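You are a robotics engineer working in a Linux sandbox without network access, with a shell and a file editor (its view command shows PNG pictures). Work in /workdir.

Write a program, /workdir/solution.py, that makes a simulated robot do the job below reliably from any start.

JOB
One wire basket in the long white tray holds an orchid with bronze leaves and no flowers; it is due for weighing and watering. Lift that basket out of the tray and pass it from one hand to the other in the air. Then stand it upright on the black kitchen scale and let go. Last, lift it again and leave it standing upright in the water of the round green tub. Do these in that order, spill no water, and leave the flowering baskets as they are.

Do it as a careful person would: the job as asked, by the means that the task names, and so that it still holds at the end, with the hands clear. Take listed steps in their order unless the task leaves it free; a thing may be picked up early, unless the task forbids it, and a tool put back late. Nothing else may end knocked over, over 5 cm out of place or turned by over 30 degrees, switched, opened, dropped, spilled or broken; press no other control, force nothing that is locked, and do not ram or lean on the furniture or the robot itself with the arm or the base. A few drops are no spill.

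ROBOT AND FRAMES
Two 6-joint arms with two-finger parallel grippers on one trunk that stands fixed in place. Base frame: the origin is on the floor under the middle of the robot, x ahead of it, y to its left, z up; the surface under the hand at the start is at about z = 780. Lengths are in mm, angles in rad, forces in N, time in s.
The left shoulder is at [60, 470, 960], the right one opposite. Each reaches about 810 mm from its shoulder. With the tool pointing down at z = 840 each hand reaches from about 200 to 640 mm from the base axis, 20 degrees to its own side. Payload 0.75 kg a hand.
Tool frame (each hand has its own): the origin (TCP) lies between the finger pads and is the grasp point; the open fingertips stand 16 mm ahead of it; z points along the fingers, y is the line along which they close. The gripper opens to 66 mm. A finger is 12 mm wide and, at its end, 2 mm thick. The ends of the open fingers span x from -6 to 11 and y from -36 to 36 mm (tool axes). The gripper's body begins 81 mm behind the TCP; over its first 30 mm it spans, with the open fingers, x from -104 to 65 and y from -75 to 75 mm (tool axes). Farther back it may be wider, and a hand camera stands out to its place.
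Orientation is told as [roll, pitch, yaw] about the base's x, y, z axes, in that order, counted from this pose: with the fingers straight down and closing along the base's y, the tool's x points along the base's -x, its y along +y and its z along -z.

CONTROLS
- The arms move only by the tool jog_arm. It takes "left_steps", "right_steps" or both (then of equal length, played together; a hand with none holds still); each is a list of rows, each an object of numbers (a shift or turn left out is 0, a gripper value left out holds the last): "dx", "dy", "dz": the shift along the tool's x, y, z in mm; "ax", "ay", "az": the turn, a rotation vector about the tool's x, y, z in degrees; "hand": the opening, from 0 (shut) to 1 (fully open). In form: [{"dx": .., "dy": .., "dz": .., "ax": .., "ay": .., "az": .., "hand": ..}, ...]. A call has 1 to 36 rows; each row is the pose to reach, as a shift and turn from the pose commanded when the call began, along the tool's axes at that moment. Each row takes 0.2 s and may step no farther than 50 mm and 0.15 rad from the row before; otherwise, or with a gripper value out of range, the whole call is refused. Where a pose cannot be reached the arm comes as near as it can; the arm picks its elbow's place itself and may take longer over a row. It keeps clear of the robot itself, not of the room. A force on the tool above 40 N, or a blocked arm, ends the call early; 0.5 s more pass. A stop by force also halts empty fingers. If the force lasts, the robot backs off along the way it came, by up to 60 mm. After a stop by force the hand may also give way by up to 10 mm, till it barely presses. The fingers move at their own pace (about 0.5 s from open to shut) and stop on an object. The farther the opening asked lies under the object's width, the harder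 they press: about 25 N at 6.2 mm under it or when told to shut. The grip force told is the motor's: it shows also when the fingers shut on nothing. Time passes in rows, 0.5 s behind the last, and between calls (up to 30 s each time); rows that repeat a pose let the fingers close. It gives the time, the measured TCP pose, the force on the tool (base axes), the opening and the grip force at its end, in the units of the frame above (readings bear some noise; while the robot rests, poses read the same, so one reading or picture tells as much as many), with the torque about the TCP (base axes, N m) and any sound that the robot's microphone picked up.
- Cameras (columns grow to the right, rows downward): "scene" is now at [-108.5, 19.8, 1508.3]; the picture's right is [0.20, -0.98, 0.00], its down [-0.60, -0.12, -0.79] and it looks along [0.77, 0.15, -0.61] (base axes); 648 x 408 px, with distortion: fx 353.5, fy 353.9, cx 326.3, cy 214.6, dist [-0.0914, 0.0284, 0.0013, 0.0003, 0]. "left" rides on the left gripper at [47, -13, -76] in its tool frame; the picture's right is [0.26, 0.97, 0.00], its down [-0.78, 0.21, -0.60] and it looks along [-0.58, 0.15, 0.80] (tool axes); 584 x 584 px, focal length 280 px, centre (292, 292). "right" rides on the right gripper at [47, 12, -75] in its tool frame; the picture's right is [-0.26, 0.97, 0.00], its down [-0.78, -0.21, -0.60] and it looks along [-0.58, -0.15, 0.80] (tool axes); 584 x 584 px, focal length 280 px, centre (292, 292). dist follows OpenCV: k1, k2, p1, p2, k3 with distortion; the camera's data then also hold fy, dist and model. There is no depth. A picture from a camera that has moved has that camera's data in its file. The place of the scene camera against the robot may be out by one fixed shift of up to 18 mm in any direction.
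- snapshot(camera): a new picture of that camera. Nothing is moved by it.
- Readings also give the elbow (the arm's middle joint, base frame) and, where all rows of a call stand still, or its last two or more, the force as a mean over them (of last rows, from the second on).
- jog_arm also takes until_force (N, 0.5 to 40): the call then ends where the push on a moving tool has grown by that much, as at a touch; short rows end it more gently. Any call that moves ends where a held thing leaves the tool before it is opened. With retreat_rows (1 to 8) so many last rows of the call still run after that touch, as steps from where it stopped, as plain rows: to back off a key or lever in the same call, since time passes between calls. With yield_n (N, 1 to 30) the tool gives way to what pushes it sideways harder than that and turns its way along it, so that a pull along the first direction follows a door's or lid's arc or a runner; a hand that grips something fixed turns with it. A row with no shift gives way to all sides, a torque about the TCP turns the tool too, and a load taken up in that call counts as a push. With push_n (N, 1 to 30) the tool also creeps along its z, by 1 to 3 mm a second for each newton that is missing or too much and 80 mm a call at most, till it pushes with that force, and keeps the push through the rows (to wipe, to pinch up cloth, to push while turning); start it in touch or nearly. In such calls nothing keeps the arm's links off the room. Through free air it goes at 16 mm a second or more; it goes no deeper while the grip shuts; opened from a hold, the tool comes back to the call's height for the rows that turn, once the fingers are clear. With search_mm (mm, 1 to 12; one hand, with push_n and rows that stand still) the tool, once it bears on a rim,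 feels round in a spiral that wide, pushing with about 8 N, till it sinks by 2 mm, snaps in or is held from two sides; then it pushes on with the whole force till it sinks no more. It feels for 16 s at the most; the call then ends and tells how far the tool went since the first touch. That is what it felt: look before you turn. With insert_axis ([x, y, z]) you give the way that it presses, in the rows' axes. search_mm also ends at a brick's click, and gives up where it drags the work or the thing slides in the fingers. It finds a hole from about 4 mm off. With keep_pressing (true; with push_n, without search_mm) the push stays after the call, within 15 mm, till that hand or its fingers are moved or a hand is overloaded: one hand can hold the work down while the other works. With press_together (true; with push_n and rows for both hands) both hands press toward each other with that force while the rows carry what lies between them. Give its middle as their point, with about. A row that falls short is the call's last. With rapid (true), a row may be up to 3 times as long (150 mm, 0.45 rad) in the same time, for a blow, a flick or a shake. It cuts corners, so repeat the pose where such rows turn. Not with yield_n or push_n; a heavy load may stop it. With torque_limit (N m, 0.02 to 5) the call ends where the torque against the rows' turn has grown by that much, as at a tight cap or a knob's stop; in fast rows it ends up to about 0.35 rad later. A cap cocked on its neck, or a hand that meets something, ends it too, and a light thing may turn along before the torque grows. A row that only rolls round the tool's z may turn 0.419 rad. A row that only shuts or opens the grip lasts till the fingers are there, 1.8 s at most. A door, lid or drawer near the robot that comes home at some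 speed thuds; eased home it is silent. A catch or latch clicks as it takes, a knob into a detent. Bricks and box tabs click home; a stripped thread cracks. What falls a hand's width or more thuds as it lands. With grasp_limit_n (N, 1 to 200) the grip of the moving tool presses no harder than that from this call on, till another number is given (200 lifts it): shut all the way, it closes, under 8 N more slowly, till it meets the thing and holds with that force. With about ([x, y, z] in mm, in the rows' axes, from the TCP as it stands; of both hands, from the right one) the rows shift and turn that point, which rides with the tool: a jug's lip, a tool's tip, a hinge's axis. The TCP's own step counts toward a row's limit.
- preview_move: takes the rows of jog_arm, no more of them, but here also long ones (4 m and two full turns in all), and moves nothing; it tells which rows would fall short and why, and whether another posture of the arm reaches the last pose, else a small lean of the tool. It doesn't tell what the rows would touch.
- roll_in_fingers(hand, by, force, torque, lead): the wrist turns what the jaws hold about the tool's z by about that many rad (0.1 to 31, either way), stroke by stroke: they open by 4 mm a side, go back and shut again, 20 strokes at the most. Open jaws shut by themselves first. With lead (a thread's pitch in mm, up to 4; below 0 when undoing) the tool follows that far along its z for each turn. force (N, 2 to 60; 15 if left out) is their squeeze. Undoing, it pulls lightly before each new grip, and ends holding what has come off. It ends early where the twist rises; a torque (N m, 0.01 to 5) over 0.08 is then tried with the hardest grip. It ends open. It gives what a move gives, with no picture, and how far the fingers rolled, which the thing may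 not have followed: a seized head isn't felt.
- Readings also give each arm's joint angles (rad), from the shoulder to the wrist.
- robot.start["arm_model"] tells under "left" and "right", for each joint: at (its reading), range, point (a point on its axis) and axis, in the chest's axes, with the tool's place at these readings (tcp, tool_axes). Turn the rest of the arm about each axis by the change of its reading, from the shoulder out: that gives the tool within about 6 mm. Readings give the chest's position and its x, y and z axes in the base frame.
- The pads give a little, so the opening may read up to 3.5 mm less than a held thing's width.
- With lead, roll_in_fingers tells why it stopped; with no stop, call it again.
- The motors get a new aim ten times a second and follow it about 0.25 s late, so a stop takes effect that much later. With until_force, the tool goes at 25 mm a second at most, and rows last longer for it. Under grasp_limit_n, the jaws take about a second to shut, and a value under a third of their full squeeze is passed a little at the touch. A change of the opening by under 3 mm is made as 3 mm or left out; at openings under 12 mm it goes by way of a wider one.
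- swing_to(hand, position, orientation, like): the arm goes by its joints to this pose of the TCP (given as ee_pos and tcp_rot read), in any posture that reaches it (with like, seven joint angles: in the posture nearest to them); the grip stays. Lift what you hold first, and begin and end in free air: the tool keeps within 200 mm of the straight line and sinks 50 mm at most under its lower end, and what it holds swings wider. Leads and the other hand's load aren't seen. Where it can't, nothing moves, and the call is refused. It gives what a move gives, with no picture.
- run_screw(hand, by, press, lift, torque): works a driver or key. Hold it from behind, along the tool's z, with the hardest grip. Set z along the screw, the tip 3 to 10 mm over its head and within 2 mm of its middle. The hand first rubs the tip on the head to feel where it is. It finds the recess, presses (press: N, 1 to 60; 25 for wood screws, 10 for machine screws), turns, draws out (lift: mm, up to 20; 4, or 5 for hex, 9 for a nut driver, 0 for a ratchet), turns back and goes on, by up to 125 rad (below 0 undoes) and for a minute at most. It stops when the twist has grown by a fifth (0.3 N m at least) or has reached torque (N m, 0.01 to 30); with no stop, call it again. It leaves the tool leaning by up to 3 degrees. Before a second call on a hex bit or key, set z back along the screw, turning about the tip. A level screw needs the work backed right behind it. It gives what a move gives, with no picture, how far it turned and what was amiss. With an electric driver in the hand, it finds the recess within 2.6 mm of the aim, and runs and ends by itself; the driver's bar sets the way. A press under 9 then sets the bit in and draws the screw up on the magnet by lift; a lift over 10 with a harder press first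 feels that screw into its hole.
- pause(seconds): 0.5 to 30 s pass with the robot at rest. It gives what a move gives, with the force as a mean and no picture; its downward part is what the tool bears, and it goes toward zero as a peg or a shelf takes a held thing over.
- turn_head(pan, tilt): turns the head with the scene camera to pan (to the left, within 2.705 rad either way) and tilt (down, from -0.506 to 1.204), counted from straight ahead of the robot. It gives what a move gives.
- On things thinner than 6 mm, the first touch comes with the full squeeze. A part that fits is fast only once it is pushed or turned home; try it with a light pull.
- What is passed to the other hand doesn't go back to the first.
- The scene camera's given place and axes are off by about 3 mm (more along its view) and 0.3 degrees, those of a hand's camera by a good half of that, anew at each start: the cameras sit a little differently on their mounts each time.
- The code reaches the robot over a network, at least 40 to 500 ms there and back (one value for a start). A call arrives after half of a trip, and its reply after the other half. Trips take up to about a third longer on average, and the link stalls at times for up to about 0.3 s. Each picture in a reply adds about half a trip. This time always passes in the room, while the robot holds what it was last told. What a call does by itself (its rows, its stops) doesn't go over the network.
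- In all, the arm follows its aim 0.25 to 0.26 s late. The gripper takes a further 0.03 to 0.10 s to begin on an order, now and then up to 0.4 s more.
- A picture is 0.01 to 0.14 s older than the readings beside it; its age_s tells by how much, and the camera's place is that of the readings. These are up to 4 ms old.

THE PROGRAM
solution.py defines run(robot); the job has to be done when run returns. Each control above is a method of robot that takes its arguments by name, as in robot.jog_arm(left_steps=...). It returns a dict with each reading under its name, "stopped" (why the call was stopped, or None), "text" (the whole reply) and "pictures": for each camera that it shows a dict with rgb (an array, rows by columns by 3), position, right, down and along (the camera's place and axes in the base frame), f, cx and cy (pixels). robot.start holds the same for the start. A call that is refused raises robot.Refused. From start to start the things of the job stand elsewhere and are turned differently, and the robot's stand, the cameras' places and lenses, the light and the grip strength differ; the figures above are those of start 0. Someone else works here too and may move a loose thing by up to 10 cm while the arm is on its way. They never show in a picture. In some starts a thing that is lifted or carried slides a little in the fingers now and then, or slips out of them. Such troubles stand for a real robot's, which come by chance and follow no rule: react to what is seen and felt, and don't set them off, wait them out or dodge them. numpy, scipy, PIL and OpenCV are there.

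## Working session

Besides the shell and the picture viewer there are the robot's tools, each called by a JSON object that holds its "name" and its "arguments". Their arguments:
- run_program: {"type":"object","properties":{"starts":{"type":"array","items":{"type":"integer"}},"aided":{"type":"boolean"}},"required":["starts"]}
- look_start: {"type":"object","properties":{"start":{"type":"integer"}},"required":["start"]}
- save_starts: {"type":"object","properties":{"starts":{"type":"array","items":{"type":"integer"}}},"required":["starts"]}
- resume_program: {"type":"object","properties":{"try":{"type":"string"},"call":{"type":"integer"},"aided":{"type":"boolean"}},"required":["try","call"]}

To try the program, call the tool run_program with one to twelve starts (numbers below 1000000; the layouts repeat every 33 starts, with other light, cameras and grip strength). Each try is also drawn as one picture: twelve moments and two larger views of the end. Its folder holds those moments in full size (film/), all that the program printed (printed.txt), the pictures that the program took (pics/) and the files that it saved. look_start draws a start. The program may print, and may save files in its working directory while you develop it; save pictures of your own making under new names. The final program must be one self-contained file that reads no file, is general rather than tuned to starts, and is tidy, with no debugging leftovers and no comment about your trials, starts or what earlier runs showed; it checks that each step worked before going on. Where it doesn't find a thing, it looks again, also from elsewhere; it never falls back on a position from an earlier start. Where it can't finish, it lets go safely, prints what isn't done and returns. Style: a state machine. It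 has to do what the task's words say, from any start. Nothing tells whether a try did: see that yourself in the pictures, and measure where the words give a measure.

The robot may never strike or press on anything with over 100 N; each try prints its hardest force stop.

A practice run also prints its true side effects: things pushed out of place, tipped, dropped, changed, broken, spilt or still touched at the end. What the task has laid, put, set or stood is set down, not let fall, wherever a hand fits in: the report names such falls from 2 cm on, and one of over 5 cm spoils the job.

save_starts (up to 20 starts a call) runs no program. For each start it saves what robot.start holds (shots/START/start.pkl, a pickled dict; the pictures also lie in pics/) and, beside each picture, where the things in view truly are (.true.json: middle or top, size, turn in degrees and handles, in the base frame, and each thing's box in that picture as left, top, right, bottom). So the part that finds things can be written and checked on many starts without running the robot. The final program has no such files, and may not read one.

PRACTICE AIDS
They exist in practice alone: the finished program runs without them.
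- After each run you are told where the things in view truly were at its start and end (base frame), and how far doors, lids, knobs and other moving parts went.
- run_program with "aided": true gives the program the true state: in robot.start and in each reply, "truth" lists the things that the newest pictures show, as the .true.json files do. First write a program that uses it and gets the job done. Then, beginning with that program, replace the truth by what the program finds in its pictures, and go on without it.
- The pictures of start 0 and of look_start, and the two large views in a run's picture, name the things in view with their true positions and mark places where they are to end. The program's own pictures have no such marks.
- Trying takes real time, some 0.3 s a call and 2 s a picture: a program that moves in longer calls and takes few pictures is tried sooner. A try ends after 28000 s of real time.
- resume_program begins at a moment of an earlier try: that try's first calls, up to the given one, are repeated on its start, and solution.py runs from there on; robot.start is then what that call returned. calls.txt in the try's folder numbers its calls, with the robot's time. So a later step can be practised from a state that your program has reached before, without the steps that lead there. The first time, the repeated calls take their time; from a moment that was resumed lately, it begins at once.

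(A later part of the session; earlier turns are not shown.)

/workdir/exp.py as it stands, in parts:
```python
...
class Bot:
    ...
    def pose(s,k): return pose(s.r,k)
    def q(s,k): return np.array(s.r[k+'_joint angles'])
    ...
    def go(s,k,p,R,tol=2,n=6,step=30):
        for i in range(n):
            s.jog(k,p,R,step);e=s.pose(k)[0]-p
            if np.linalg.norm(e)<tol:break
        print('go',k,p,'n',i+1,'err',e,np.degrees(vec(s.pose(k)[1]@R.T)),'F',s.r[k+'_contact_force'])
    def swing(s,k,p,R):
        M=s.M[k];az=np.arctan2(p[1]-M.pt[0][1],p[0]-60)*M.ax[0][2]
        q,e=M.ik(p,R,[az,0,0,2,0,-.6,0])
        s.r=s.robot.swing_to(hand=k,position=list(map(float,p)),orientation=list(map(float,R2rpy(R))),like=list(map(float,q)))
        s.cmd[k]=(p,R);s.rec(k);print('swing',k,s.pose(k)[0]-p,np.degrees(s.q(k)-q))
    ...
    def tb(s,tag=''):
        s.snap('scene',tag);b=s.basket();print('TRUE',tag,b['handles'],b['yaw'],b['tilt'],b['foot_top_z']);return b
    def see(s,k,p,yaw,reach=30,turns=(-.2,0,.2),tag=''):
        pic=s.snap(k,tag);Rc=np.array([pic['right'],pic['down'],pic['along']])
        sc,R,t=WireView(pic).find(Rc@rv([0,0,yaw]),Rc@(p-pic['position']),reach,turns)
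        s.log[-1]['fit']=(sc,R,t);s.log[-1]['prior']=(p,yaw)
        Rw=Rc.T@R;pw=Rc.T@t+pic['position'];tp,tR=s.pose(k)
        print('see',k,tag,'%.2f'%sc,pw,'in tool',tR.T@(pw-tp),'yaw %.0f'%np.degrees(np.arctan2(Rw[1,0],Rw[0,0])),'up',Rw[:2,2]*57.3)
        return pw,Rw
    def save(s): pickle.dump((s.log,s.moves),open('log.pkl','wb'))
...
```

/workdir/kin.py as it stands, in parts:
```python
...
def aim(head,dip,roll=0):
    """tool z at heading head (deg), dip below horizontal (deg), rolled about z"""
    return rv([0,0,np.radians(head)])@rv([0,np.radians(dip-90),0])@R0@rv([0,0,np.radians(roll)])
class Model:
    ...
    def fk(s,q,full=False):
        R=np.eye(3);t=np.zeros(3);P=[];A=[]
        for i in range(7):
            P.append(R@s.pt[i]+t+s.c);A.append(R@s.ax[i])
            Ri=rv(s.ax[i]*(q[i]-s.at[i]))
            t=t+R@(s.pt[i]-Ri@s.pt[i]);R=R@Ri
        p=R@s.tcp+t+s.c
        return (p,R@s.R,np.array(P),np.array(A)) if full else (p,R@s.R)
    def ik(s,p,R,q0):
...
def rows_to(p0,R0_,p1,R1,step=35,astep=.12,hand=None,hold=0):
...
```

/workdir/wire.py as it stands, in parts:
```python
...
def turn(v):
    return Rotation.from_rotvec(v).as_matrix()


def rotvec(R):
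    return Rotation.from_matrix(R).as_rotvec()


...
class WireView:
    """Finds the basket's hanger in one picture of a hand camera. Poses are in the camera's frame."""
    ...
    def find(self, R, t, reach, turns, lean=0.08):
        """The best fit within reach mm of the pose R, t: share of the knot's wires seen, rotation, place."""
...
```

View /workdir/v/a.png

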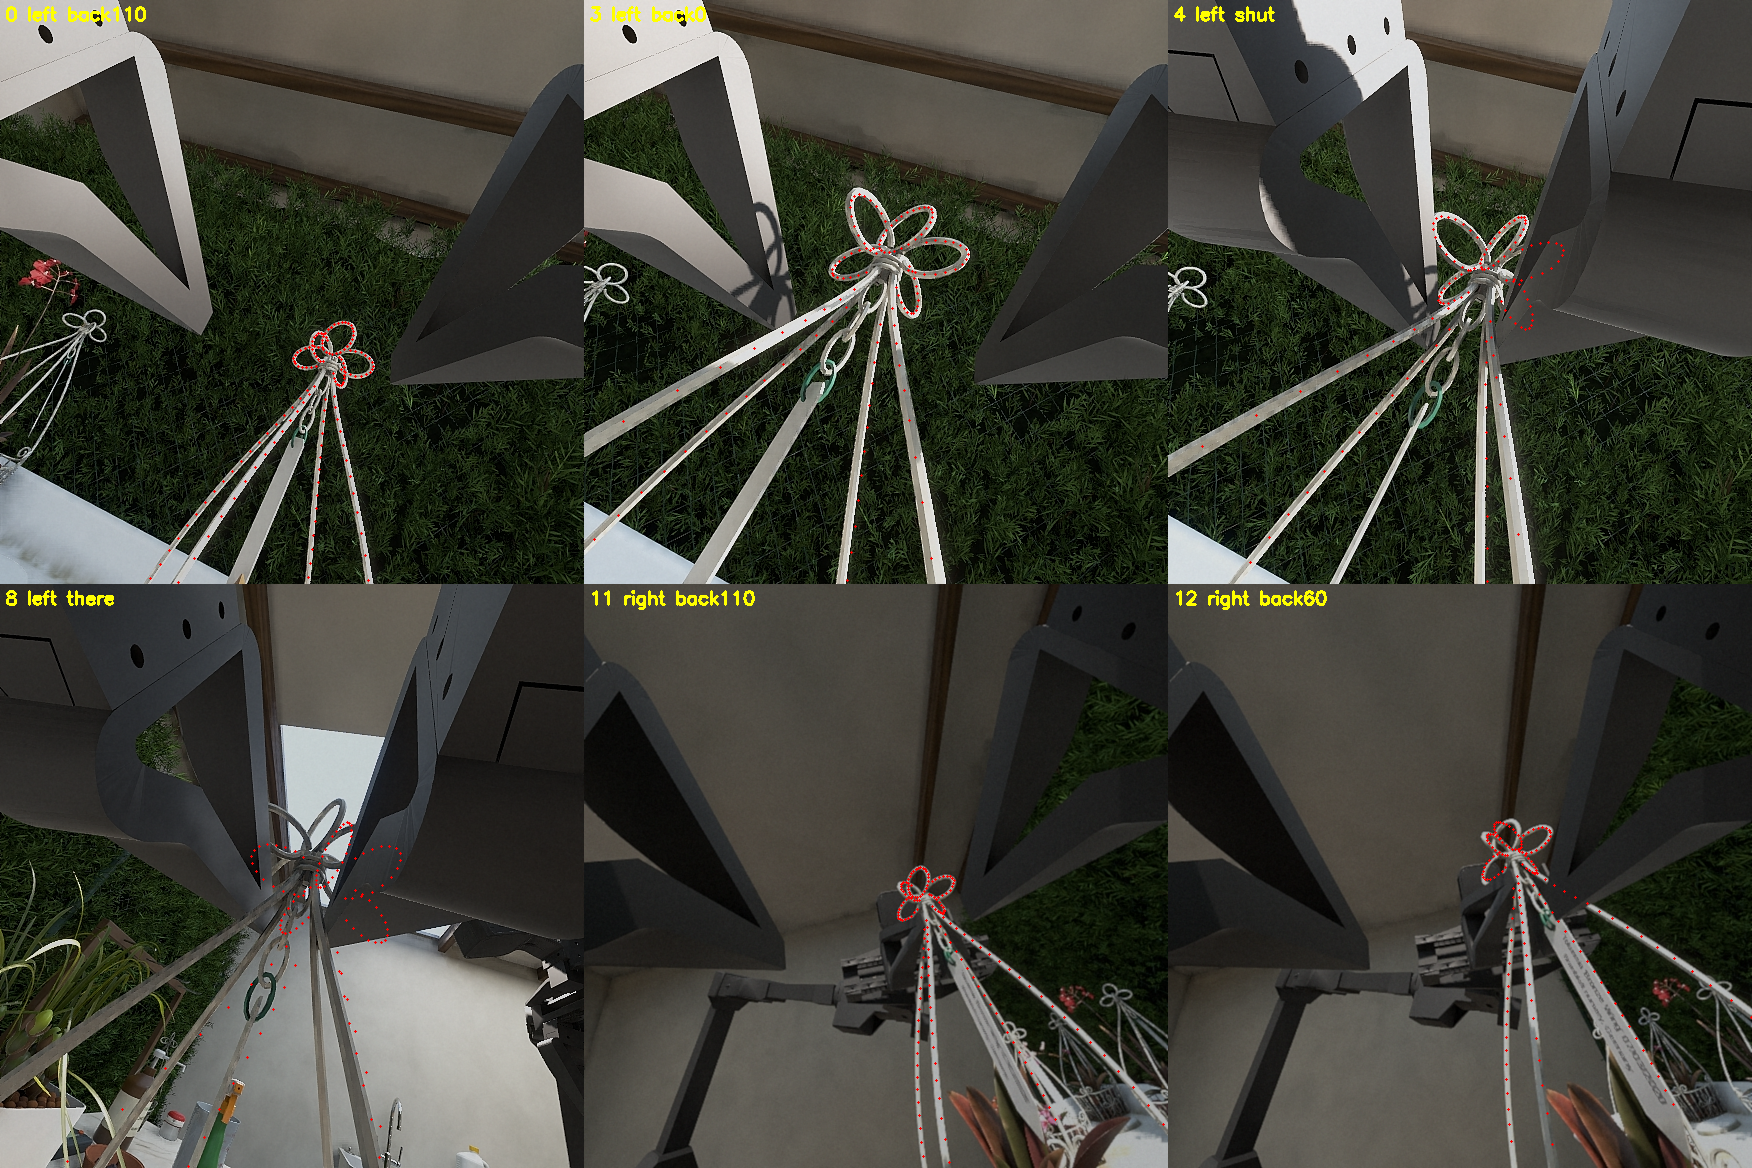

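```bash
cd /workdir; cat > /tmp/f.py <<'E'
import sys;sys.path.insert(0,'/workdir')
from kin import *
import pickle
np.set_printoptions(precision=2,suppress=True,linewidth=170)
log,moves=pickle.load(open('runs/004_start0/log.pkl','rb'))
for k,cmd,r in moves[11:21]:
    print(r['time'],r['left_ee_pos'],r['left_joint angles'],r['left_contact_force'],r['left_wrist_torque'],r['left_finger_gap'],str(r['stopped'])[:20])
print(moves[14][2]['text']);print(moves[13][2]['text'][:200])
E
python3 /tmp/f.py; ls runs/004_start0/film; python3 - <<'E'
import cv2,pickle,numpy as np
log,moves=pickle.load(open('/workdir/runs/004_start0/log.pkl','rb'))
ims=[cv2.resize(log[i]['pic']['rgb'][70:270,200:420,::-1],None,fx=2.6,fy=2.6,interpolation=cv2.INTER_CUBIC) for i in (5,7)]+[cv2.resize(log[13]['pic']['rgb'][150:350,240:460,::-1],None,fx=2.6,fy=2.6,interpolation=cv2.INTER_CUBIC)]
cv2.imwrite('/workdir/v/a.png',np.hstack(ims))
E
```

```text
21.8 [751.6, 207.5, 996.4] [0.466, 0.888, 0.0, 1.044, 0.866, -0.522, -0.794] [20.4, -9.5, -7.1] [-0.1, 0.21, -0.11] 66.0 None
24.6 [751.0, 206.6, 1000.4] [0.466, 0.883, 0.0, 1.044, 0.855, -0.524, -0.791] [19.1, -7.8, -0.2] [0.06, 0.16, -0.26] 19.2 None
28.5 [756.5, 203.8, 1013.5] [0.466, 0.869, 0.0, 0.958, 1.21, -0.414, -1.178] [8.4, -2.5, -0.9] [-0.11, 0.18, -0.35] 19.0 stopped in row 7 (le
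30.6 [758.1, 204.4, 1023.3] [0.466, 0.866, 0.0, 0.927, 1.304, -0.408, -1.286] [22.8, -10.8, -24.4] [0.17, -0.29, 0.46] 19.0 None
31.9 [758.5, 203.8, 1025.8] [0.466, 0.866, 0.0, 0.922, 1.302, -0.408, -1.281] [-0.2, 0.8, -2.1] [0.11, -0.22, 0.2] 19.0 stopped in row 3 (le
33.8 [758.8, 204.1, 1029.9] [0.466, 0.864, 0.0, 0.911, 1.337, -0.407, -1.323] [19.3, -10.0, -22.0] [0.1, -0.17, 0.17] 19.0 None
35.0 [759.0, 202.9, 1031.3] [0.466, 0.864, 0.0, 0.911, 1.314, -0.405, -1.29] [-2.9, 1.8, 0.2] [0.11, -0.12, -0.03] 19.0 stopped in row 2 (le
37.0 [758.9, 203.3, 1030.2] [0.466, 0.864, 0.0, 0.913, 1.318, -0.405, -1.297] [-1.1, 0.7, -0.7] [0.12, -0.14, 0.14] 18.8 stopped in row 5 (le
41.9 [562.8, 229.2, 1070.9] [0.271, 0.22, 0.0, 1.929, -0.826, -0.731, 0.672] [17.2, -7.6, -7.7] [0.22, 0.24, 0.4] 18.2 None
45.0 [465.0, 63.2, 1088.5] [0.475, 0.426, 0.0, 1.553, -1.37, -1.129, 1.082] [-16.7, 7.7, -3.9] [0.06, 0.07, 0.52] 18.2 None
time: 30.6
left_ee_pos: [758.1, 204.4, 1023.3]
left_tcp_rot: [0.421, -1.463, -0.494]
left_contact_force: [22.8, -10.8, -24.4]
left_wrist_torque: [0.17, -0.29, 0.46]
left_finger_gap: 19.0
left_gripper_force: 24.8
left_joint angles: [0.466, 0.866, 0.0, 0.927, 1.304, -0.408, -1.286]
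left_elbow: [298.0, 350.0, 1109.1]
right_ee_pos: [268.6, -111.5, 1084.0]
right_tcp_rot: [-0.009, 0.003, 0.0]
right_contact_force: [0.4, 0.9, 0.1]
right_wrist_torque: [-0.06, 0.09, 0.0]
right_finger_gap: 66.0
right_gripper_force: 0.0
right_joint angles: [1.045, 0.206, 0.0, 1.223, 0.0, 1.723, 1.044]
right_elbow: [120.1, -366.0, 1241.0]
left joints allow a turn about the tool's z of: [1.745, -4.363]
chest position: [0.1, -0.0, 960.0]
chest axes: [[1.0, 0.0, -0.0001], [0.0, 1.0, 0.0], [0.0001, 0.0, 1.0]]
head pan, tilt: [0.197, 0.661]
stops so far: 1, the hardest at 40 N
time: 28.5
left_ee_pos: [756.5, 203.8, 1013.5]
left_tcp_rot: [0.367, -1.47, -0.447]
left_contact_force: [8.4, -2.5, -0.9]
left_wrist_torque: [-0.11, 0.18, -0.35]
left_finger_gap: 19.0
left_gripper_for
00_0s.png
01_5s.png
02_17s.png
03_22s.png
04_32s.png
05_37s.png
06_45s.png
07_48s.png
08_60s.png
09_65s.png
10_73s.png
11_74s.png
```

View /workdir/v/a.png

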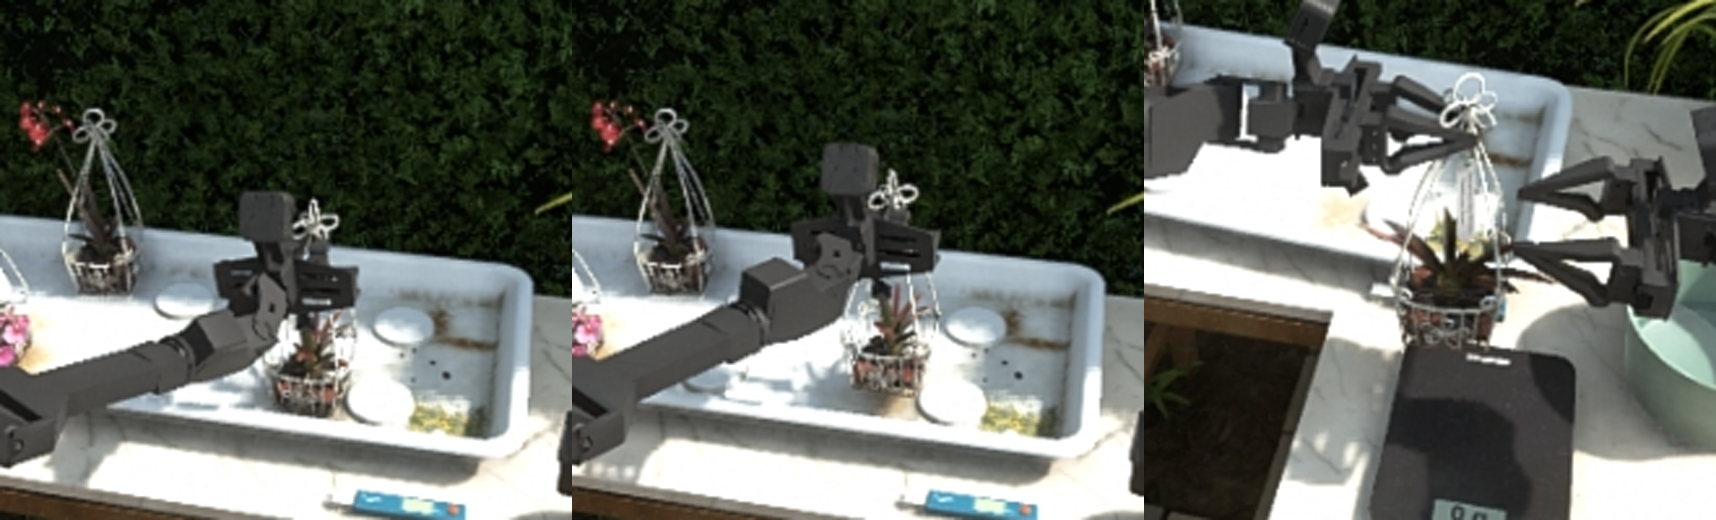

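```bash
cd /workdir; cat >> exp.py <<'E'
def diag(B,k,tag=''):
    M=B.M[k];r=B.r;q=B.q(k);qc,e=M.ik(*B.cmd[k],q)
    p,R,P,A=M.fk(q,True);J=np.vstack([np.cross(A,p-P).T/1000,A.T])
    tau=J.T@np.r_[r[k+'_contact_force'],r[k+'_wrist_torque']];j=[0,1,3,4,5,6]
    print(tag,r['time'],'p',np.array(r[k+'_ee_pos']),'q',np.degrees(q)[[1,3,5]],'dq',np.degrees(q-qc)[j],'tau',tau[j],'F',np.array(r[k+'_contact_force']))
def cjog(B,k,p,R,step=20,hold=1,**kw):
    rows=rows_to(*B.cmd[k],p,R,step=step,hold=hold)
    B.r=B.robot.jog_arm(**{k+'_steps':rows},**kw);B.cmd[k]=(np.array(p,float),R)
    if B.r['stopped']: B.cmd[k]=B.pose(k);print('STOP',B.r['stopped'][:30])
E
cat > solution.py <<'E'
import sys;sys.path.insert(0,'/workdir')
from exp import *
def run(robot):
    B=Bot(robot)
    try: job(B)
    finally: B.save()
def job(B):
    k='left';Z=np.array([0,0,1.]);S=np.array([60,470,990.])
    B.go('right',np.array([280,-300,1100.]),B.pose('right')[1],tol=30)
    R=aim(-35,0);u=R[:,2]
    B.swing('left',S+520*u+130*Z,R);diag(B,k,'swing')
    for dist,dip in ((740,0),(740,25),(620,0)):
        R=aim(-35,dip);p=S+dist*u
        cjog(B,k,S+560*u+60*Z,R);cjog(B,k,p,R);diag(B,k,f'at {dist} {dip}')
        for dz in (15,30,45,60,80,100):
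            cjog(B,k,p+dz*Z,R);diag(B,k,f'up {dz}')
        B.r=B.robot.pause(seconds=3);diag(B,k,'pause')
        for dz in (80,60):
            cjog(B,k,p+dz*Z,R);diag(B,k,f'dn {dz}')
E
```

```text
(no output)
```

{"name": "run_program", "arguments": {"starts": [0]}}

```text
start 0: the program ran to its end; ended at 65 s after 35 calls; force stops 0; side effects: none; picture: runs/005_start0/film.png
truly, at the start (base frame, mm): bronze wing basket middle [757.0, 221.0, 914.0], turned 14.0 degrees; kitchen scale pan top [428.0, 20.0, 798.0], turned -90.0 degrees; soak tub top [530.0, -200.0, 784.0], turned -90.0 degrees; kitchen scale tare button middle [324.0, -35.0, 799.0], slid to -0.0 (shut 0.0, open 2.0); kitchen scale middle [410.0, 20.0, 789.0], turned -90.0 degrees; soaking tub middle [530.0, -200.0, 831.0], turned -90.0 degrees; feed meter key middle [580.0, 24.0, 797.0], slid to -0.0 (shut 0.0, open 2.0)
truly, at the end (base frame, mm): bronze wing basket middle [757.0, 221.0, 914.0], turned 14.0 degrees; kitchen scale pan top [428.0, 20.0, 798.0], turned -90.0 degrees; soak tub top [530.0, -200.0, 784.0], turned -90.0 degrees; bronze wing label middle [766.0, 227.0, 928.0], turned to -0.0 degrees (shut -35.0, open 50.0); feed meter middle [580.0, 86.0, 788.0], turned -90.0 degrees; bronze wing orchid middle [761.0, 222.0, 849.0], turned 14.0 degrees; kitchen scale middle [410.0, 20.0, 789.0], turned -90.0 degrees; long orchid leaf middle [797.0, -189.0, 1049.0], turned to -0.0 degrees (shut -60.0, open 70.0); kitchen scale tare button middle [324.0, -35.0, 799.0], slid to -0.0 (shut 0.0, open 2.0); long orchid leaf middle [862.0, -142.0, 1033.0], turned to -0.0 degrees (shut -60.0, open 70.0); long orchid leaf middle [852.0, -154.0, 998.0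], turned to -0.0 degrees (shut -60.0, open 70.0); soaking tub middle [530.0, -200.0, 831.0], turned -90.0 degrees; long orchid leaf middle [833.0, -179.0, 1003.0], turned to 0.0 degrees (shut -60.0, open 70.0); spiral notebook middle [430.0, -496.0, 787.0], turned -90.0 degrees; long orchid leaf middle [829.0, -200.0, 1000.0], turned to 0.0 degrees (shut -60.0, open 70.0); long orchid leaf middle [853.0, -182.0, 967.0], turned to 0.0 degrees (shut -60.0, open 70.0)
truly, parts that move: kitchen scale tare button slides from 0 (shut) to 2 (open) mm: -0 at the start, -0 to -0 on the way, -0 at the end; feed meter key slides from 0 (shut) to 2 (open) mm: -0 at the start, -0 to -0 on the way, -0 at the end; bronze wing label turns from -35 (shut) to 50 (open) degrees: -0 at the start, -0 to -0 on the way, -0 at the end; long orchid leaf turns from -60 (shut) to 70 (open) degrees: -0 at the start, -0 to -0 on the way, -0 at the end; long orchid leaf turns from -60 (shut) to 70 (open) degrees: -0 at the start, -0 to -0 on the way, -0 at the end; long orchid leaf turns from -60 (shut) to 70 (open) degrees: -0 at the start, -0 to -0 on the way, -0 at the end; long orchid leaf turns from -60 (shut) to 70 (open) degrees: 0 at the start, 0 to 0 on the way, 0 at the end; long orchid leaf turns from -60 (shut) to 70 (open) degrees: -0 at the start, -0 to -0 on the way, -0 at the end
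-5. ]
up 45 35.3 p [ 666.7   46.3 1015.1] q [47.8 44.5 24.8] dq [-0.1  1.1  0.6  0.4  0.4 -0.5] tau [-0.3  2.3  5.   0.1  3.   0.1] F [-21.3  15.5  -5.6]
up 60 36.5 p [ 666.7   46.3 1029.9] q [47.7 41.9 27.5] dq [-0.1  1.   0.9  0.4  0.1 -0.5] tau [-0.3  1.8  3.4  0.   2.   0. ] F [-14.7  10.7  -4.7]
up 80 37.8 p [ 666.1   46.2 1055.9] q [47.7 37.  31.8] dq [-0.1  0.3  1.1  0.5  0.  -0.5] tau [0.4 1.9 5.2 0.1 3.9 0.1] F [-28.   19.   -7.5]
up 100 39.1 p [ 666.2   46.6 1075.9] q [49.1 30.6 36.9] dq [-0.1  0.   1.8  0.3 -0.3 -0.3] tau [-0.1  2.4  5.1  0.1  4.2  0.1] F [-27.6  19.5  -9. ]
pause 43.0 p [ 666.3   46.1 1076.4] q [49.2 30.3 37. ] dq [-0.1  0.1  1.5  0.3 -0.1 -0.3] tau [-0.3  1.7  3.9  0.   3.3  0. ] F [-21.6  15.6  -7. ]
dn 80 44.3 p [ 669.1   44.6 1035. ] q [49.9 35.9 32.5] dq [-0.1  2.5  0.   0.2  0.7 -0.2] tau [ 0.2 -0.9 -4.4  0.  -3.6  0. ] F [ 27.  -19.1   5.2]
dn 60 45.6 p [ 668.4   44.8 1008.4] q [49.7 41.1 28. ] dq [-0.1  3.   0.1  0.2  0.7 -0.1] tau [ 0.3  0.4 -4.6 -0.  -3.7 -0.1] F [ 31.  -22.2   2.6]
at 620 0 50.5 p [565.8 115.5 979.2] q [ 29.6 103.8 -41.6] dq [ 0.1  0.3  0.7  0.3  0.8 -0.1] tau [-0.2 -2.8  1.3 -0.  -0.5 -0.1] F [-10.8   8.1   4.9]
up 15 51.8 p [566.2 115.3 975.4] q [ 29.6 103.6 -40. ] dq [ 0.1  2.2  0.8  0.3  0.2 -0.1] tau [ 0.2  4.6  4.  -0.   1.3  0. ] F [-3.9  2.3 -8.3]
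up 30 53.1 p [567.  114.9 987.2] q [ 28.  103.1 -37.6] dq [ 0.1  2.3  0.8  0.4  0.3 -0.1] tau [-0.4  5.3  3.9  0.1  1.4  0. ] F [-1.2  1.7 -9.3]
up 45 54.4 p [ 567.5  115.  1002.4] q [ 26.3 102.5 -35.4] dq [ 0.1  2.3  0.9  0.4  0.2 -0.2] tau [-0.3  5.9  4.5  0.1  1.6  0. ] F [ -1.5   1.7 -10.4]
up 60 55.7 p [ 568.6  114.2 1017.3] q [ 24.8 101.7 -32.9] dq [ 0.1  2.4  0.9  0.5  0.3 -0.4] tau [0.  5.4 4.3 0.1 1.5 0.1] F [-2.2  1.4 -9.6]
up 80 57.0 p [ 570.1  113.2 1036.9] q [ 23.  100.2 -29.7] dq [ 0.   2.5  0.6  0.5  0.3 -0.5] tau [-0.1  5.4  4.3  0.   1.5  0. ] F [-1.7  1.5 -9.7]
up 100 58.3 p [ 570.3  113.1 1057.7] q [ 21.   98.8 -26.3] dq [ 0.   2.4  0.7  0.4  0.4 -0.4] tau [0.2 5.6 4.2 0.  1.5 0.1] F [-1.   0.2 -9.8]
pause 62.2 p [ 570.5  113.1 1060.1] q [ 20.9  98.6 -26.3] dq [ 0.   2.2  0.5  0.4  0.4 -0.4] tau [0.4 4.2 2.6 0.  1.  0.1] F [ 0.9 -1.5 -7.1]
dn 80 63.5 p [ 569.1  113.8 1064.5] q [ 20.9  99.4 -29.4] dq [ 0.   0.5 -0.2  0.3  0.6 -0.1] tau [-0.1 -2.7 -3.2 -0.  -0.8 -0. ] F [ 4.7 -3.   6. ]
dn 60 64.8 p [ 568.4  113.9 1045.8] q [ 22.7 100.8 -32.7] dq [ 0.   0.3 -0.1  0.1  0.5  0. ] tau [ 0.4 -3.1 -3.  -0.  -0.8  0. ] F [ 2.8 -2.8  6.3]
```

```bash
cd /workdir; head -16 runs/005_start0/printed.txt | cut -c1-200
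```

```text
go right [ 280. -300. 1100.] n 1 err [ 3.1  1.4 -1.6] [0.2 0.3 0.1] F [10.1, 9.7, 6.0]
swing left [  5.7  -1.5 -19.2] [-0.2  1.9  0.  -0.2  0.   0.7 -0.1]
swing 5.8 p [ 491.7  170.2 1100.8] q [  1.1 118.6 -27.2] dq [-0.2  1.9 -0.2  0.   0.7 -0.1] tau [ 0.4  3.2 -1.6 -0.   0.5  0.1] F [12.5 -9.8 -1. ]
at 740 0 11.0 p [666.   47.8 976.7] q [ 49.7  65.4 -23.6] dq [-0.1  0.5  0.7  0.   0.2 -0.1] tau [-0.3 -2.3  1.8 -0.  -0.7 -0.1] F [-19.5  14.2   1.9]
up 15 12.3 p [667.2  47.  976. ] q [ 49.6  64.7 -21.7] dq [-0.1  1.8  0.4  0.1  0.3 -0.2] tau [0.1 2.1 2.4 0.1 0.4 0.1] F [-6.7  4.4 -3.6]
up 30 13.6 p [667.7  46.6 974.6] q [ 49.5  64.4 -20. ] dq [-0.1  3.   0.8  0.   0.1 -0.1] tau [-0.6  6.   3.1  0.1  1.3  0. ] F [ 3.8 -1.6 -8.6]
up 45 14.9 p [667.9  46.2 989.4] q [ 48.3  63.7 -18. ] dq [-0.1  3.   0.9  0.1  0.1 -0.1] tau [-1.1  5.7  3.8  0.   1.3 -0. ] F [-0.6  2.2 -8.4]
up 60 16.1 p [ 668.4   45.8 1003.7] q [ 47.2  62.8 -16. ] dq [-0.1  2.9  1.   0.   0.1 -0.1] tau [0.4 6.1 4.2 0.1 1.4 0.1] F [-2.2  0.9 -8.9]
up 80 17.4 p [ 669.5   45.  1024.4] q [ 45.9  61.1 -13. ] dq [-0.1  2.9  0.9 -0.2  0.2  0.1] tau [-0.8  5.6  4.  -0.   1.3 -0.1] F [-2.3  2.9 -8.5]
up 100 18.7 p [ 670.1   44.6 1044.7] q [ 44.7  59.4 -10.1] dq [-0.1  2.7  1.2 -0.1  0.   0. ] tau [-0.   6.1  4.4 -0.   1.5 -0. ] F [-2.9  2.1 -9.1]
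pause 22.6 p [ 669.9   44.2 1048.6] q [ 44.6  59.  -10. ] dq [-0.1  2.6  0.8 -0.1  0.1  0. ] tau [-0.1  5.2  3.1  0.   1.1  0. ] F [ 1.5 -0.8 -7.2]
dn 80 24.0 p [ 668.6   44.7 1044.9] q [ 44.6  60.5 -12.7] dq [-0.1  1.5  0.3 -0.2  0.5  0.2] tau [-0.1  0.2 -2.4 -0.1 -0.2 -0.1] F [ 15.6 -10.6   2.6]
dn 60 25.3 p [ 667.1   46.  1041.7] q [ 44.7  61.9 -15.4] dq [-0.1  0.4  0.1 -0.1  0.6  0.2] tau [-1.  -2.9 -2.7 -0.  -0.6 -0.1] F [ 6.4 -2.8  5.4]
at 740 25 31.3 p [664.5  47.5 976.9] q [48.1 51.6 16.9] dq [-0.1  0.4  1.1  0.6  0.1 -0.7] tau [-0.5 -0.2  3.9  0.   2.2  0.1] F [-22.7  16.7  -0.9]
up 15 32.6 p [665.4  46.5 988.6] q [48.  49.3 19.4] dq [-0.1  0.8  0.6  0.7  0.2 -0.9] tau [0.3 1.3 4.7 0.1 2.6 0.1] F [-22.8  15.5  -3.4]
up 30 33.9 p [ 666.1   46.2 1001. ] q [47.9 46.9 22.2] dq [-0.1  1.1  0.4  0.6  0.4 -0.6] tau [-0.   2.2  4.8  0.1  2.7  0.1] F [-20.7  14.5  -5. ]
```

```bash
cd /workdir; cat > arm.py <<'E'
from wire import *

UP = np.array([0.0, 0.0, 1.0])
TOOL_DOWN = np.diag([-1.0, 1.0, -1.0])
WAIST, SHOULDER, ELBOW = 0, 1, 3
HAND_LENGTH = 200.0


def level(heading, dip=0.0):
    """Tool axes with the fingers pointing along a heading, closing sideways, the camera below them."""
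    return turn(UP * heading) @ turn([0, dip - np.pi / 2, 0]) @ TOOL_DOWN


def bearing(v):
    return np.arctan2(v[1], v[0])


def wrap(angle, period=2 * np.pi):
    return (angle + period / 2) % period - period / 2


class Trouble(Exception):
    """A step did not work out."""


class Arm:
    """Moves one arm along joint paths and leads each joint by the lag that its friction causes."""

    def __init__(self, bot, side):
        self.bot, self.side = bot, side
        model = bot.now['arm_model'][side]
        self.zero, self.limits = np.array(model['at']), np.array(model['range'])
        chest = np.array(bot.now['chest position'])
        self.points, self.axes = np.array(model['point']) + chest, np.array(model['axis'])
        self.tool = np.array(model['tcp']) + chest, np.array(model['tool_axes']).T
        self.shoulder = self.points[SHOULDER]
        self.lag = {1: np.radians([-0.1, 0.6, 0, 0.1, 0, 0.2, 0]), -1: np.radians([0.1, 2.0, 0, 0.8, 0, 0.5, 0])}
        self.aim = self.pose()
        self.aim_joints = self.joints()

    def joints(self):
        return np.array(self.bot.now[self.side + '_joint angles'])

    def pose(self):
        R = Rotation.from_euler('xyz', self.bot.now[self.side + '_tcp_rot']).as_matrix() @ TOOL_DOWN
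        return np.array(self.bot.now[self.side + '_ee_pos']), R

    def gap(self):
        return self.bot.now[self.side + '_finger_gap']

    def forward(self, q):
        """The tool's place and axes at joint angles q, and the Jacobian."""
        R, t, points, axes = np.eye(3), np.zeros(3), [], []
        for point, axis, Rj in zip(self.points, self.axes, turn(self.axes * (q - self.zero)[:, None])):
            points.append(R @ point + t)
            axes.append(R @ axis)
            R, t = R @ Rj, t + R @ (point - Rj @ point)
        p = R @ self.tool[0] + t
        return p, R @ self.tool[1], np.vstack([np.cross(axes, p - points).T, HAND_LENGTH * np.array(axes).T])

    def inverse(self, p, R, q):
        """Joint angles near q for a pose, or None where the arm does not reach it."""
        for _ in range(150):
            pq, Rq, J = self.forward(q)
            miss = np.r_[p - pq, HAND_LENGTH * rotvec(R @ Rq.T)]
            if np.linalg.norm(miss) < 0.03:
                return q
            step = J.T @ np.linalg.solve(J @ J.T + 30 * np.eye(6), miss)
            q = np.clip(q + step * min(1, 0.25 / np.abs(step).max()), *self.limits.T)
        return q if np.linalg.norm(miss) < 1 else None

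    def posture(self, p, R):
        """Joint angles for a level pose, with the elbow up and the forearm unflipped."""
        waist = bearing(p - self.shoulder) * self.axes[WAIST][2]
        return self.inverse(p, R, np.array([waist, 0.2, 0, 2, 0, -0.7, 0]))

    def swing(self, p, R):
        """Goes by the joints to a level pose, through free air."""
        q = self.posture(p, R)
        if q is None:
            raise Trouble(f'the {self.side} hand cannot reach {p.round()}')
        angles = Rotation.from_matrix(R @ TOOL_DOWN.T @ turn([0, 1e-4, 0])).as_euler('xyz')
        self.bot.call('swing_to', hand=self.side, position=p.tolist(), orientation=angles.tolist(), like=q.tolist())
        self.aim, self.aim_joints = (p, R), q
        if self.bot.now['stopped']:
            self.aim, self.aim_joints = self.pose(), self.joints()
            raise Trouble(self.bot.now['stopped'])

    def follow(self, path, learn=True, **options):
        """Plays a list of joint angles, about one a row."""
        lead = self.joints() - self.aim_joints
        way = np.zeros(7)
        aims, last = [], self.joints()
        for q in path:
            moving = np.abs(q - last) > 0.0006
            way[moving] = np.sign(q - last)[moving]
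            last = np.where(moving, q, last)
            goal = q - np.where(way > 0, self.lag[1], np.where(way < 0, self.lag[-1], lead))
            before = aims[-1] if aims else self.aim_joints
            (p0, R0, _), (p1, R1, _) = self.forward(before), self.forward(goal)
            parts = int(max(np.linalg.norm(p1 - p0) / 42, np.linalg.norm(rotvec(R1 @ R0.T)) / 0.12, np.abs(goal - before).max() / 0.2)) + 1
            aims += [before + (goal - before) * (k + 1) / parts for k in range(parts)]
        aims += aims[-1:] * 2
        for first in range(0, len(aims), 36):
            self.play(aims[first:first + 36], options)
        if learn:
            lag = self.joints() - self.aim_joints
            for s in (1, -1):
                self.lag[s] = np.where(way == s, np.clip(lag, -0.07, 0.07), self.lag[s])
            self.lag[1], self.lag[-1] = np.minimum(self.lag[1], lag), np.maximum(self.lag[-1], lag)

    def play(self, aims, options):
        p0, R0 = self.aim
        rows = []
        for q in aims:
            p, R, _ = self.forward(q)
            values = np.r_[R0.T @ (p - p0), np.degrees(rotvec(R0.T @ R))]
            rows.append(dict(zip(('dx', 'dy', 'dz', 'ax', 'ay', 'az'), values.tolist())))
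        self.bot.call('jog_arm', **{self.side + '_steps': rows}, **options)
        self.aim, self.aim_joints = (p, R), aims[-1]
        if self.bot.now['stopped'] or 'out of reach' in self.bot.now['text']:
            self.aim, self.aim_joints = self.pose(), self.joints()
            raise Trouble(self.bot.now['stopped'] or f'the {self.side} hand fell short')

    def through(self, poses, **options):
        """Moves the tool through a list of closely spaced poses."""
        path = [self.joints()]
        for p, R in poses:
            path.append(self.inverse(p, R, path[-1]))
            if path[-1] is None:
                raise Trouble(f'the {self.side} hand cannot reach {p.round()}')
        self.follow(path[1:], **options)

    def move(self, p, R, step=30.0, within=None, **options):
        """Moves the tool along a straight line, gently at both ends, and trims it to within so many mm."""
        for _ in range(5 if within else 1):
            p0, R0, _ = self.forward(self.joints())
            w = rotvec(R @ R0.T)
            n = int(1.4 * max(np.linalg.norm(p - p0), 250 * np.linalg.norm(w)) / step) + 1
            shares = (1 - np.cos(np.pi * np.arange(1, n + 1) / n)) / 2
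            self.through([(p0 + (p - p0) * s, turn(w * s) @ R0) for s in shares], **options)
            if within and np.linalg.norm(self.pose()[0] - p) < within:
                break

    def grip(self, opening, **options):
        self.bot.call('jog_arm', **{self.side + '_steps': [{'hand': opening}] * 3}, **options)
        if self.bot.now['stopped']:
            self.aim, self.aim_joints = self.pose(), self.joints()
E
cat > exp2.py <<'E'
import pickle
from arm import *
np.set_printoptions(precision=1,suppress=True,linewidth=160)
class Bot:
    def __init__(s,robot):
        s.robot=robot;s.now=dict(robot.start);s.log=[];s.moves=[];s.truth=robot.start.get('truth')
        s.L=Arm(s,'left');s.R=Arm(s,'right')
    def call(s,name,**kw):
        o=getattr(s.robot,name)(**kw);s.now.update(o)
        s.moves.append((name,kw,{a:b for a,b in o.items() if a not in('pictures','truth')}))
        if o['stopped'] or 'sound' in o['text']: print('!!',o['stopped'],[l for l in o['text'].split('\n') if 'sound' in l])
        return o
    def snap(s,cam,tag=''):
        o=s.robot.snapshot(camera=cam);s.truth=o.get('truth')
        s.log.append(dict(cam=cam,tag=tag,pic=o['pictures'][cam],truth=s.truth,r={a:b for a,b in s.now.items() if a not in('pictures','truth')}))
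        return o['pictures'][cam]
    def thing(s,n): return [t for t in s.truth if t['name']==n][0]
    def tb(s,tag=''):
        s.snap('scene',tag)
        try: b=s.thing('bronze wing basket')
        except IndexError: return
        print('TRUE',tag,b['handles'][0],b['centre'],'yaw',b['yaw']+45,'tilt',b['tilt'],b['foot_top_z'][0],'gaps',s.L.gap(),s.R.gap());return b
    def see(s,A,p,yaw,reach=30,turns=(-.2,0,.2),tag=''):
        pic=s.snap(A.side,tag);Rc=np.array([pic['right'],pic['down'],pic['along']])
        sc,R,t=WireView(pic).find(Rc@turn([0,0,yaw]),Rc@(p-pic['position']),reach,turns)
        s.log[-1]['fit']=(sc,R,t);s.log[-1]['prior']=(p,yaw)
        Rw=Rc.T@R;pw=Rc.T@t+pic['position'];tp,tR=A.pose()
        print('see',A.side,tag,'%.2f'%sc,pw,'in tool',tR.T@(pw-tp),'yaw %.0f'%np.degrees(bearing(Rw[:,0])),'up',Rw[:2,2]*57.3)
        return pw,bearing(Rw[:,0])
    def diag(s,A,tag,p=None):
        print(tag,s.now['time'],A.pose()[0],'' if p is None else A.pose()[0]-p,'q',np.degrees(A.joints())[[1,3,4,5]],'lag',np.degrees(A.joints()-A.aim_joints)[[0,1,3,4,5,6]],'F',np.array(s.now[A.side+'_contact_force']),A.gap())
    def save(s): pickle.dump((s.log,s.moves),open('log.pkl','wb'))
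E
cat > solution.py <<'E'
import sys;sys.path.insert(0,'/workdir')
from exp2 import *
rad=np.radians
def run(robot):
    B=Bot(robot)
    try: job(B)
    finally: B.save()
def setdown(B,A,z_pred,tag):
    p,R=A.pose();p=p.copy();R=level(bearing(R[:,2]))
    for dz in np.arange(20,-26,-7.5):
        p[2]=z_pred+dz
        q=A.inverse(p,R,A.joints())
        if dz==20: A.move(p,R,step=15);lag=A.joints()-A.aim_joints
        else: A.play([q-lag]*3,{})
        B.diag(A,f'{tag} {dz}',p);B.tb()
def job(B):
    L,Rt=B.L,B.R
    b=B.thing('bronze wing basket');k=np.array(b['handles'][0]);yaw=rad(b['yaw']+45)
    pan=np.array(B.thing('kitchen scale pan')['top']);tub=np.array(B.thing('soak tub')['top'])
    h0=bearing(k-L.shoulder)
    h=h0+np.clip(wrap(yaw+np.pi/4-h0,np.pi/2),-.35,.35);print('head',np.degrees([h0,h,yaw]))
    R=level(h,rad(-5));u=level(h)[:,2]
    L.swing(k-160*u+40*UP,R)
    Rt.swing(np.array([400,-200,1130.]),level(rad(60)))
    for back in (110,50,0,0):
        p=k-back*u-15*UP
        L.move(p,R,within=1.5 if back==0 else None);B.diag(L,'L',p)
        k,yaw=B.see(L,k,yaw,40,tag=f'back{back}')
    L.grip(0);B.tb('shut')
    q=L.joints();p0,R0=L.pose();poses=[]
    while not poses or poses[-1][0][2]<p0[2]+105:
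        q=q.copy();q[ELBOW]-=.03
        p,Rq,_=L.forward(q);poses.append((p+HAND_LENGTH*(R[:,2]-Rq[:,2]),R))
    L.through(poses);B.diag(L,'lifted',poses[-1][0]);B.tb('lifted')
    B.see(L,L.pose()[0]+13*UP,h+np.pi/4,15,rad(np.arange(0,180,15)),'lifted')
    w=poses[-1][0]-HAND_LENGTH*R[:,2]
    hs=np.linspace(h,-np.pi/2,int((h+np.pi/2)/.06)+1)
    L.through([(w+HAND_LENGTH*level(a,rad(-5))[:,2],level(a,rad(-5))) for a in hs]);B.diag(L,'yawed');B.tb('yawed')
    H=np.array([420,20,1100.]);R=level(-np.pi/2,rad(-5))
    p=L.pose()[0];p1=p+(H-p)*.2
    L.move(p1,R,step=15);B.diag(L,'part',p1)
    L.move(H,R,step=20);B.diag(L,'there',H);B.tb('there')
    k=H+13*UP;yaw=np.pi/4
    R=level(np.pi/2);u=R[:,2]
    for i,back in enumerate((130,70,30,-8,-8)):
        p=k-back*u-43*UP
        Rt.move(p,R,within=1.5 if back<0 else None);B.diag(Rt,'R',p)
        k,yaw=B.see(Rt,k,yaw,50,rad(np.arange(0,180,15)) if i==0 else (-.2,0,.2),tag=f'back{back}')
    B.tb('around');B.snap('left','around')
    Rt.grip(0);B.tb('both');B.snap('left','both')
    L.grip(1);B.tb('left open')
    p,R=L.pose();L.move(p-130*R[:,2],R,step=20);B.tb('left away')
    L.move(np.array([400,330,1120.]),level(rad(-50)))
    k,yaw=B.see(Rt,k,yaw,30,tag='held');off=k-Rt.pose()[0]
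    R=level(bearing(pan-Rt.shoulder));off=R@Rt.pose()[1].T@off
    Rt.move(pan+(223+60)*UP-off,R,step=20);B.tb('over scale')
    k,yaw=B.see(Rt,Rt.pose()[0]+off,bearing(R[:,2])+np.pi/4,30,rad(np.arange(0,180,15)),tag='over scale');off=k-Rt.pose()[0]
    setdown(B,Rt,798+223-off[2],'scale')
    Rt.grip(1);B.tb('let go')
    p,R=Rt.pose();Rt.move(p-90*R[:,2]+15*UP,R,step=20);B.tb('away')
    k,yaw=B.see(Rt,p+off,yaw,40,tag='away')
E
```

```text
(no output)
```

{"name": "run_program", "arguments": {"starts": [18], "aided": true}}

```text
start 18: the program crashed; ended at 63 s after 36 calls; force stops 1, the hardest at 40 N; side effects: basket bronze is still touched; picture: runs/006_start18/film.png
truly, at the start (base frame, mm): bronze wing basket middle [802.0, 364.0, 914.0], turned -174.0 degrees; kitchen scale pan top [378.0, 70.0, 798.0], turned -90.0 degrees; soak tub top [480.0, -150.0, 784.0], turned -90.0 degrees; kitchen scale tare button middle [274.0, 15.0, 799.0], slid to -0.0 (shut 0.0, open 2.0); kitchen scale middle [360.0, 70.0, 789.0], turned -90.0 degrees; soaking tub middle [480.0, -150.0, 831.0], turned -90.0 degrees; feed meter key middle [530.0, 74.0, 797.0], slid to -0.0 (shut 0.0, open 2.0); feed meter middle [530.0, 135.0, 788.0], turned -90.0 degrees; long orchid leaf middle [657.0, -244.0, 927.0], turned to -0.0 degrees (shut -60.0, open 70.0)
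truly, at the end (base frame, mm): bronze wing basket middle [441.0, 51.0, 1019.0], turned 92.0 degrees; kitchen scale pan top [378.0, 70.0, 798.0], turned -90.0 degrees; soak tub top [480.0, -150.0, 784.0], turned -90.0 degrees; bronze wing label middle [437.0, 56.0, 1035.0], turned to -1.3 degrees (shut -35.0, open 50.0); bronze wing orchid middle [446.0, 73.0, 958.0], turned 92.0 degrees; kitchen scale middle [360.0, 70.0, 789.0], turned -90.0 degrees; feed meter middle [530.0, 135.0, 788.0], turned -90.0 degrees; kitchen scale tare button middle [274.0, 15.0, 799.0], slid to -0.0 (shut 0.0, open 2.0); soaking tub middle [480.0, -150.0, 831.0], turned -90.0 degrees; long orchid leaf middle [747.0, -139.0, 1049.0], turned to -0.0 degrees (shut -60.0, open 70.0); long orchid leaf middle [689.0, -211.0, 938.0], turned to 0.0 degrees (shut -60.0, open 70.0); long orchid leaf middle [783.0, -129.0, 1003.0], turned to 0.0 degrees (shut -60.0, open 70.0); long orchid leaf middle [657.0, -244.0, 927.0], turned to -0.0 degrees (shut -60.0, open 70.0); long orchid leaf middle [812.0, -92.0, 1033.0], turned to -0.0 degrees (shut -60.0, open 70.0); long orchid leaf middle [802.0, -104.0, 998.0], turned to -0.0 degrees (shut -60.0, open 70.0); long orchid leaf middle [779.0, -150.0, 1000.0], turned to 0.0 degrees (shut -60.0, open 70.0)
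truly, parts that move: kitchen scale tare button slides from 0 (shut) to 2 (open) mm: -0 at the start, -0 to -0 on the way, -0 at the end; feed meter key slides from 0 (shut) to 2 (open) mm: -0 at the start, -0 to -0 on the way, -0 at the end; long orchid leaf turns from -60 (shut) to 70 (open) degrees: -0 at the start, -0 to -0 on the way, -0 at the end; rose skirt label turns from -35 (shut) to 50 (open) degrees: -0 at the start, -0 to -0 on the way, -0 at the end; red velvet label turns from -35 (shut) to 50 (open) degrees: -0.1 at the start, -0.1 to -0.1 on the way, -0.1 at the end; long orchid leaf turns from -60 (shut) to 70 (open) degrees: -0 at the start, -0 to -0 on the way, -0 at the end; long orchid leaf turns from -60 (shut) to 70 (open) degrees: 0 at the start, 0 to 0 on the way, 0 at the end; long orchid leaf turns from -60 (shut) to 70 (open) degrees: 0 at the start, 0 to 0 on the way, 0 at the end
F [16.7 -9.2 -6.9] 15.9
TRUE there [408.0, 8.0, 1111.0] [411.0, 24.0, 1019.0] yaw 133.0 tilt 15 878.0 gaps 15.9 66.0
R 46.9 [ 418.3 -110.1 1073.4] [-1.7 -0.1  3.4] q [ 15.8 106.3 -76.6 -70.1] lag [ 0.   0.1  0.8 -0.   0.4  0.1] F [-14.8  -6.4   1.3] 66.0
see right back130 0.55 [ 401.5   -5.7 1110.2] in tool [-36.5  16.2 104.5] yaw 79 up [ 5.2 -0.8]
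R 49.4 [ 400.9  -76.3 1066.3] [-0.6 -0.6 -0.9] q [ 16.6 106.6 -73.3 -66. ] lag [-0.1  0.4 -0.  -0.6 -0.3 -0.1] F [ 2.5 -1.4  4.2] 66.0
see right back70 0.45 [ 400.5  -13.4 1103.5] in tool [-37.3  -0.5  62.9] yaw 77 up [ 5.1 -0.9]
R 51.8 [ 402.7  -42.9 1061.2] [2.2 0.5 0.7] q [ 19.8 102.6 -70.5 -62. ] lag [-0.2  0.6  0.3 -0.8 -0.1  0.4] F [-12.4 -10.4   0.4] 66.0
see right back30 0.40 [ 402.4   12.9 1119.1] in tool [-57.9   0.3  55.8] yaw 48 up [-4.7 -1.4]
R 60.0 [ 403.6   20.6 1076.6] [ 1.2 -0.3  0.5] q [ 24.9  90.9 -69.6 -54.6] lag [-0.2  2.6  0.8 -0.6 -0.1 -0.2] F [ 0.2 -0.6 -8.8] 66.0
see right back-8 0.18 [ 456.9   74.7 1109.7] in tool [-32.9 -53.3  54.2] yaw 58 up [-2.  -0.1]
!! stopped in row 5 (left hand): the force on the tool passed its limit at 40 N (the readings are from after the stop) (hand on the other arm); the commanded pose is now the measured one []
Traceback (most recent call last):
  File "solution.py", line 6, in run
    try: job(B)
         ~~~^^^
  File "solution.py", line 47, in job
    Rt.move(p,R,within=1.5 if back<0 else None);B.diag(Rt,'R',p)
    ~~~~~~~^^^^^^^^^^^^^^^^^^^^^^^^^^^^^^^^^^^^
  File "/workdir/arm.py", line 141, in move
    self.through([(p0 + (p - p0) * s, turn(w * s) @ R0) for s in shares], **options)
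    ~~~~~~~~~~~~^^^^^^^^^^^^^^^^^^^^^^^^^^^^^^^^^^^^^^^^^^^^^^^^^^^^^^^^^^^^^^^^^^^^
  File "/workdir/arm.py", line 132, in through
    self.follow(path[1:], **options)
    ~~~~~~~~~~~^^^^^^^^^^^^^^^^^^^^^
  File "/workdir/arm.py", line 105, in follow
    self.play(aims[first:first + 36], options)
    ~~~~~~~~~^^^^^^^^^^^^^^^^^^^^^^^^^^^^^^^^^
  File "/workdir/arm.py", line 123, in play
    raise Trouble(self.bot.now['stopped'] or f'the {self.side} hand fell short')
arm.Trouble: stopped in row 5 (left hand): the force on the tool passed its limit at 40 N (the readings are from after the stop) (hand on the other arm); the commanded pose is now the measured one
```

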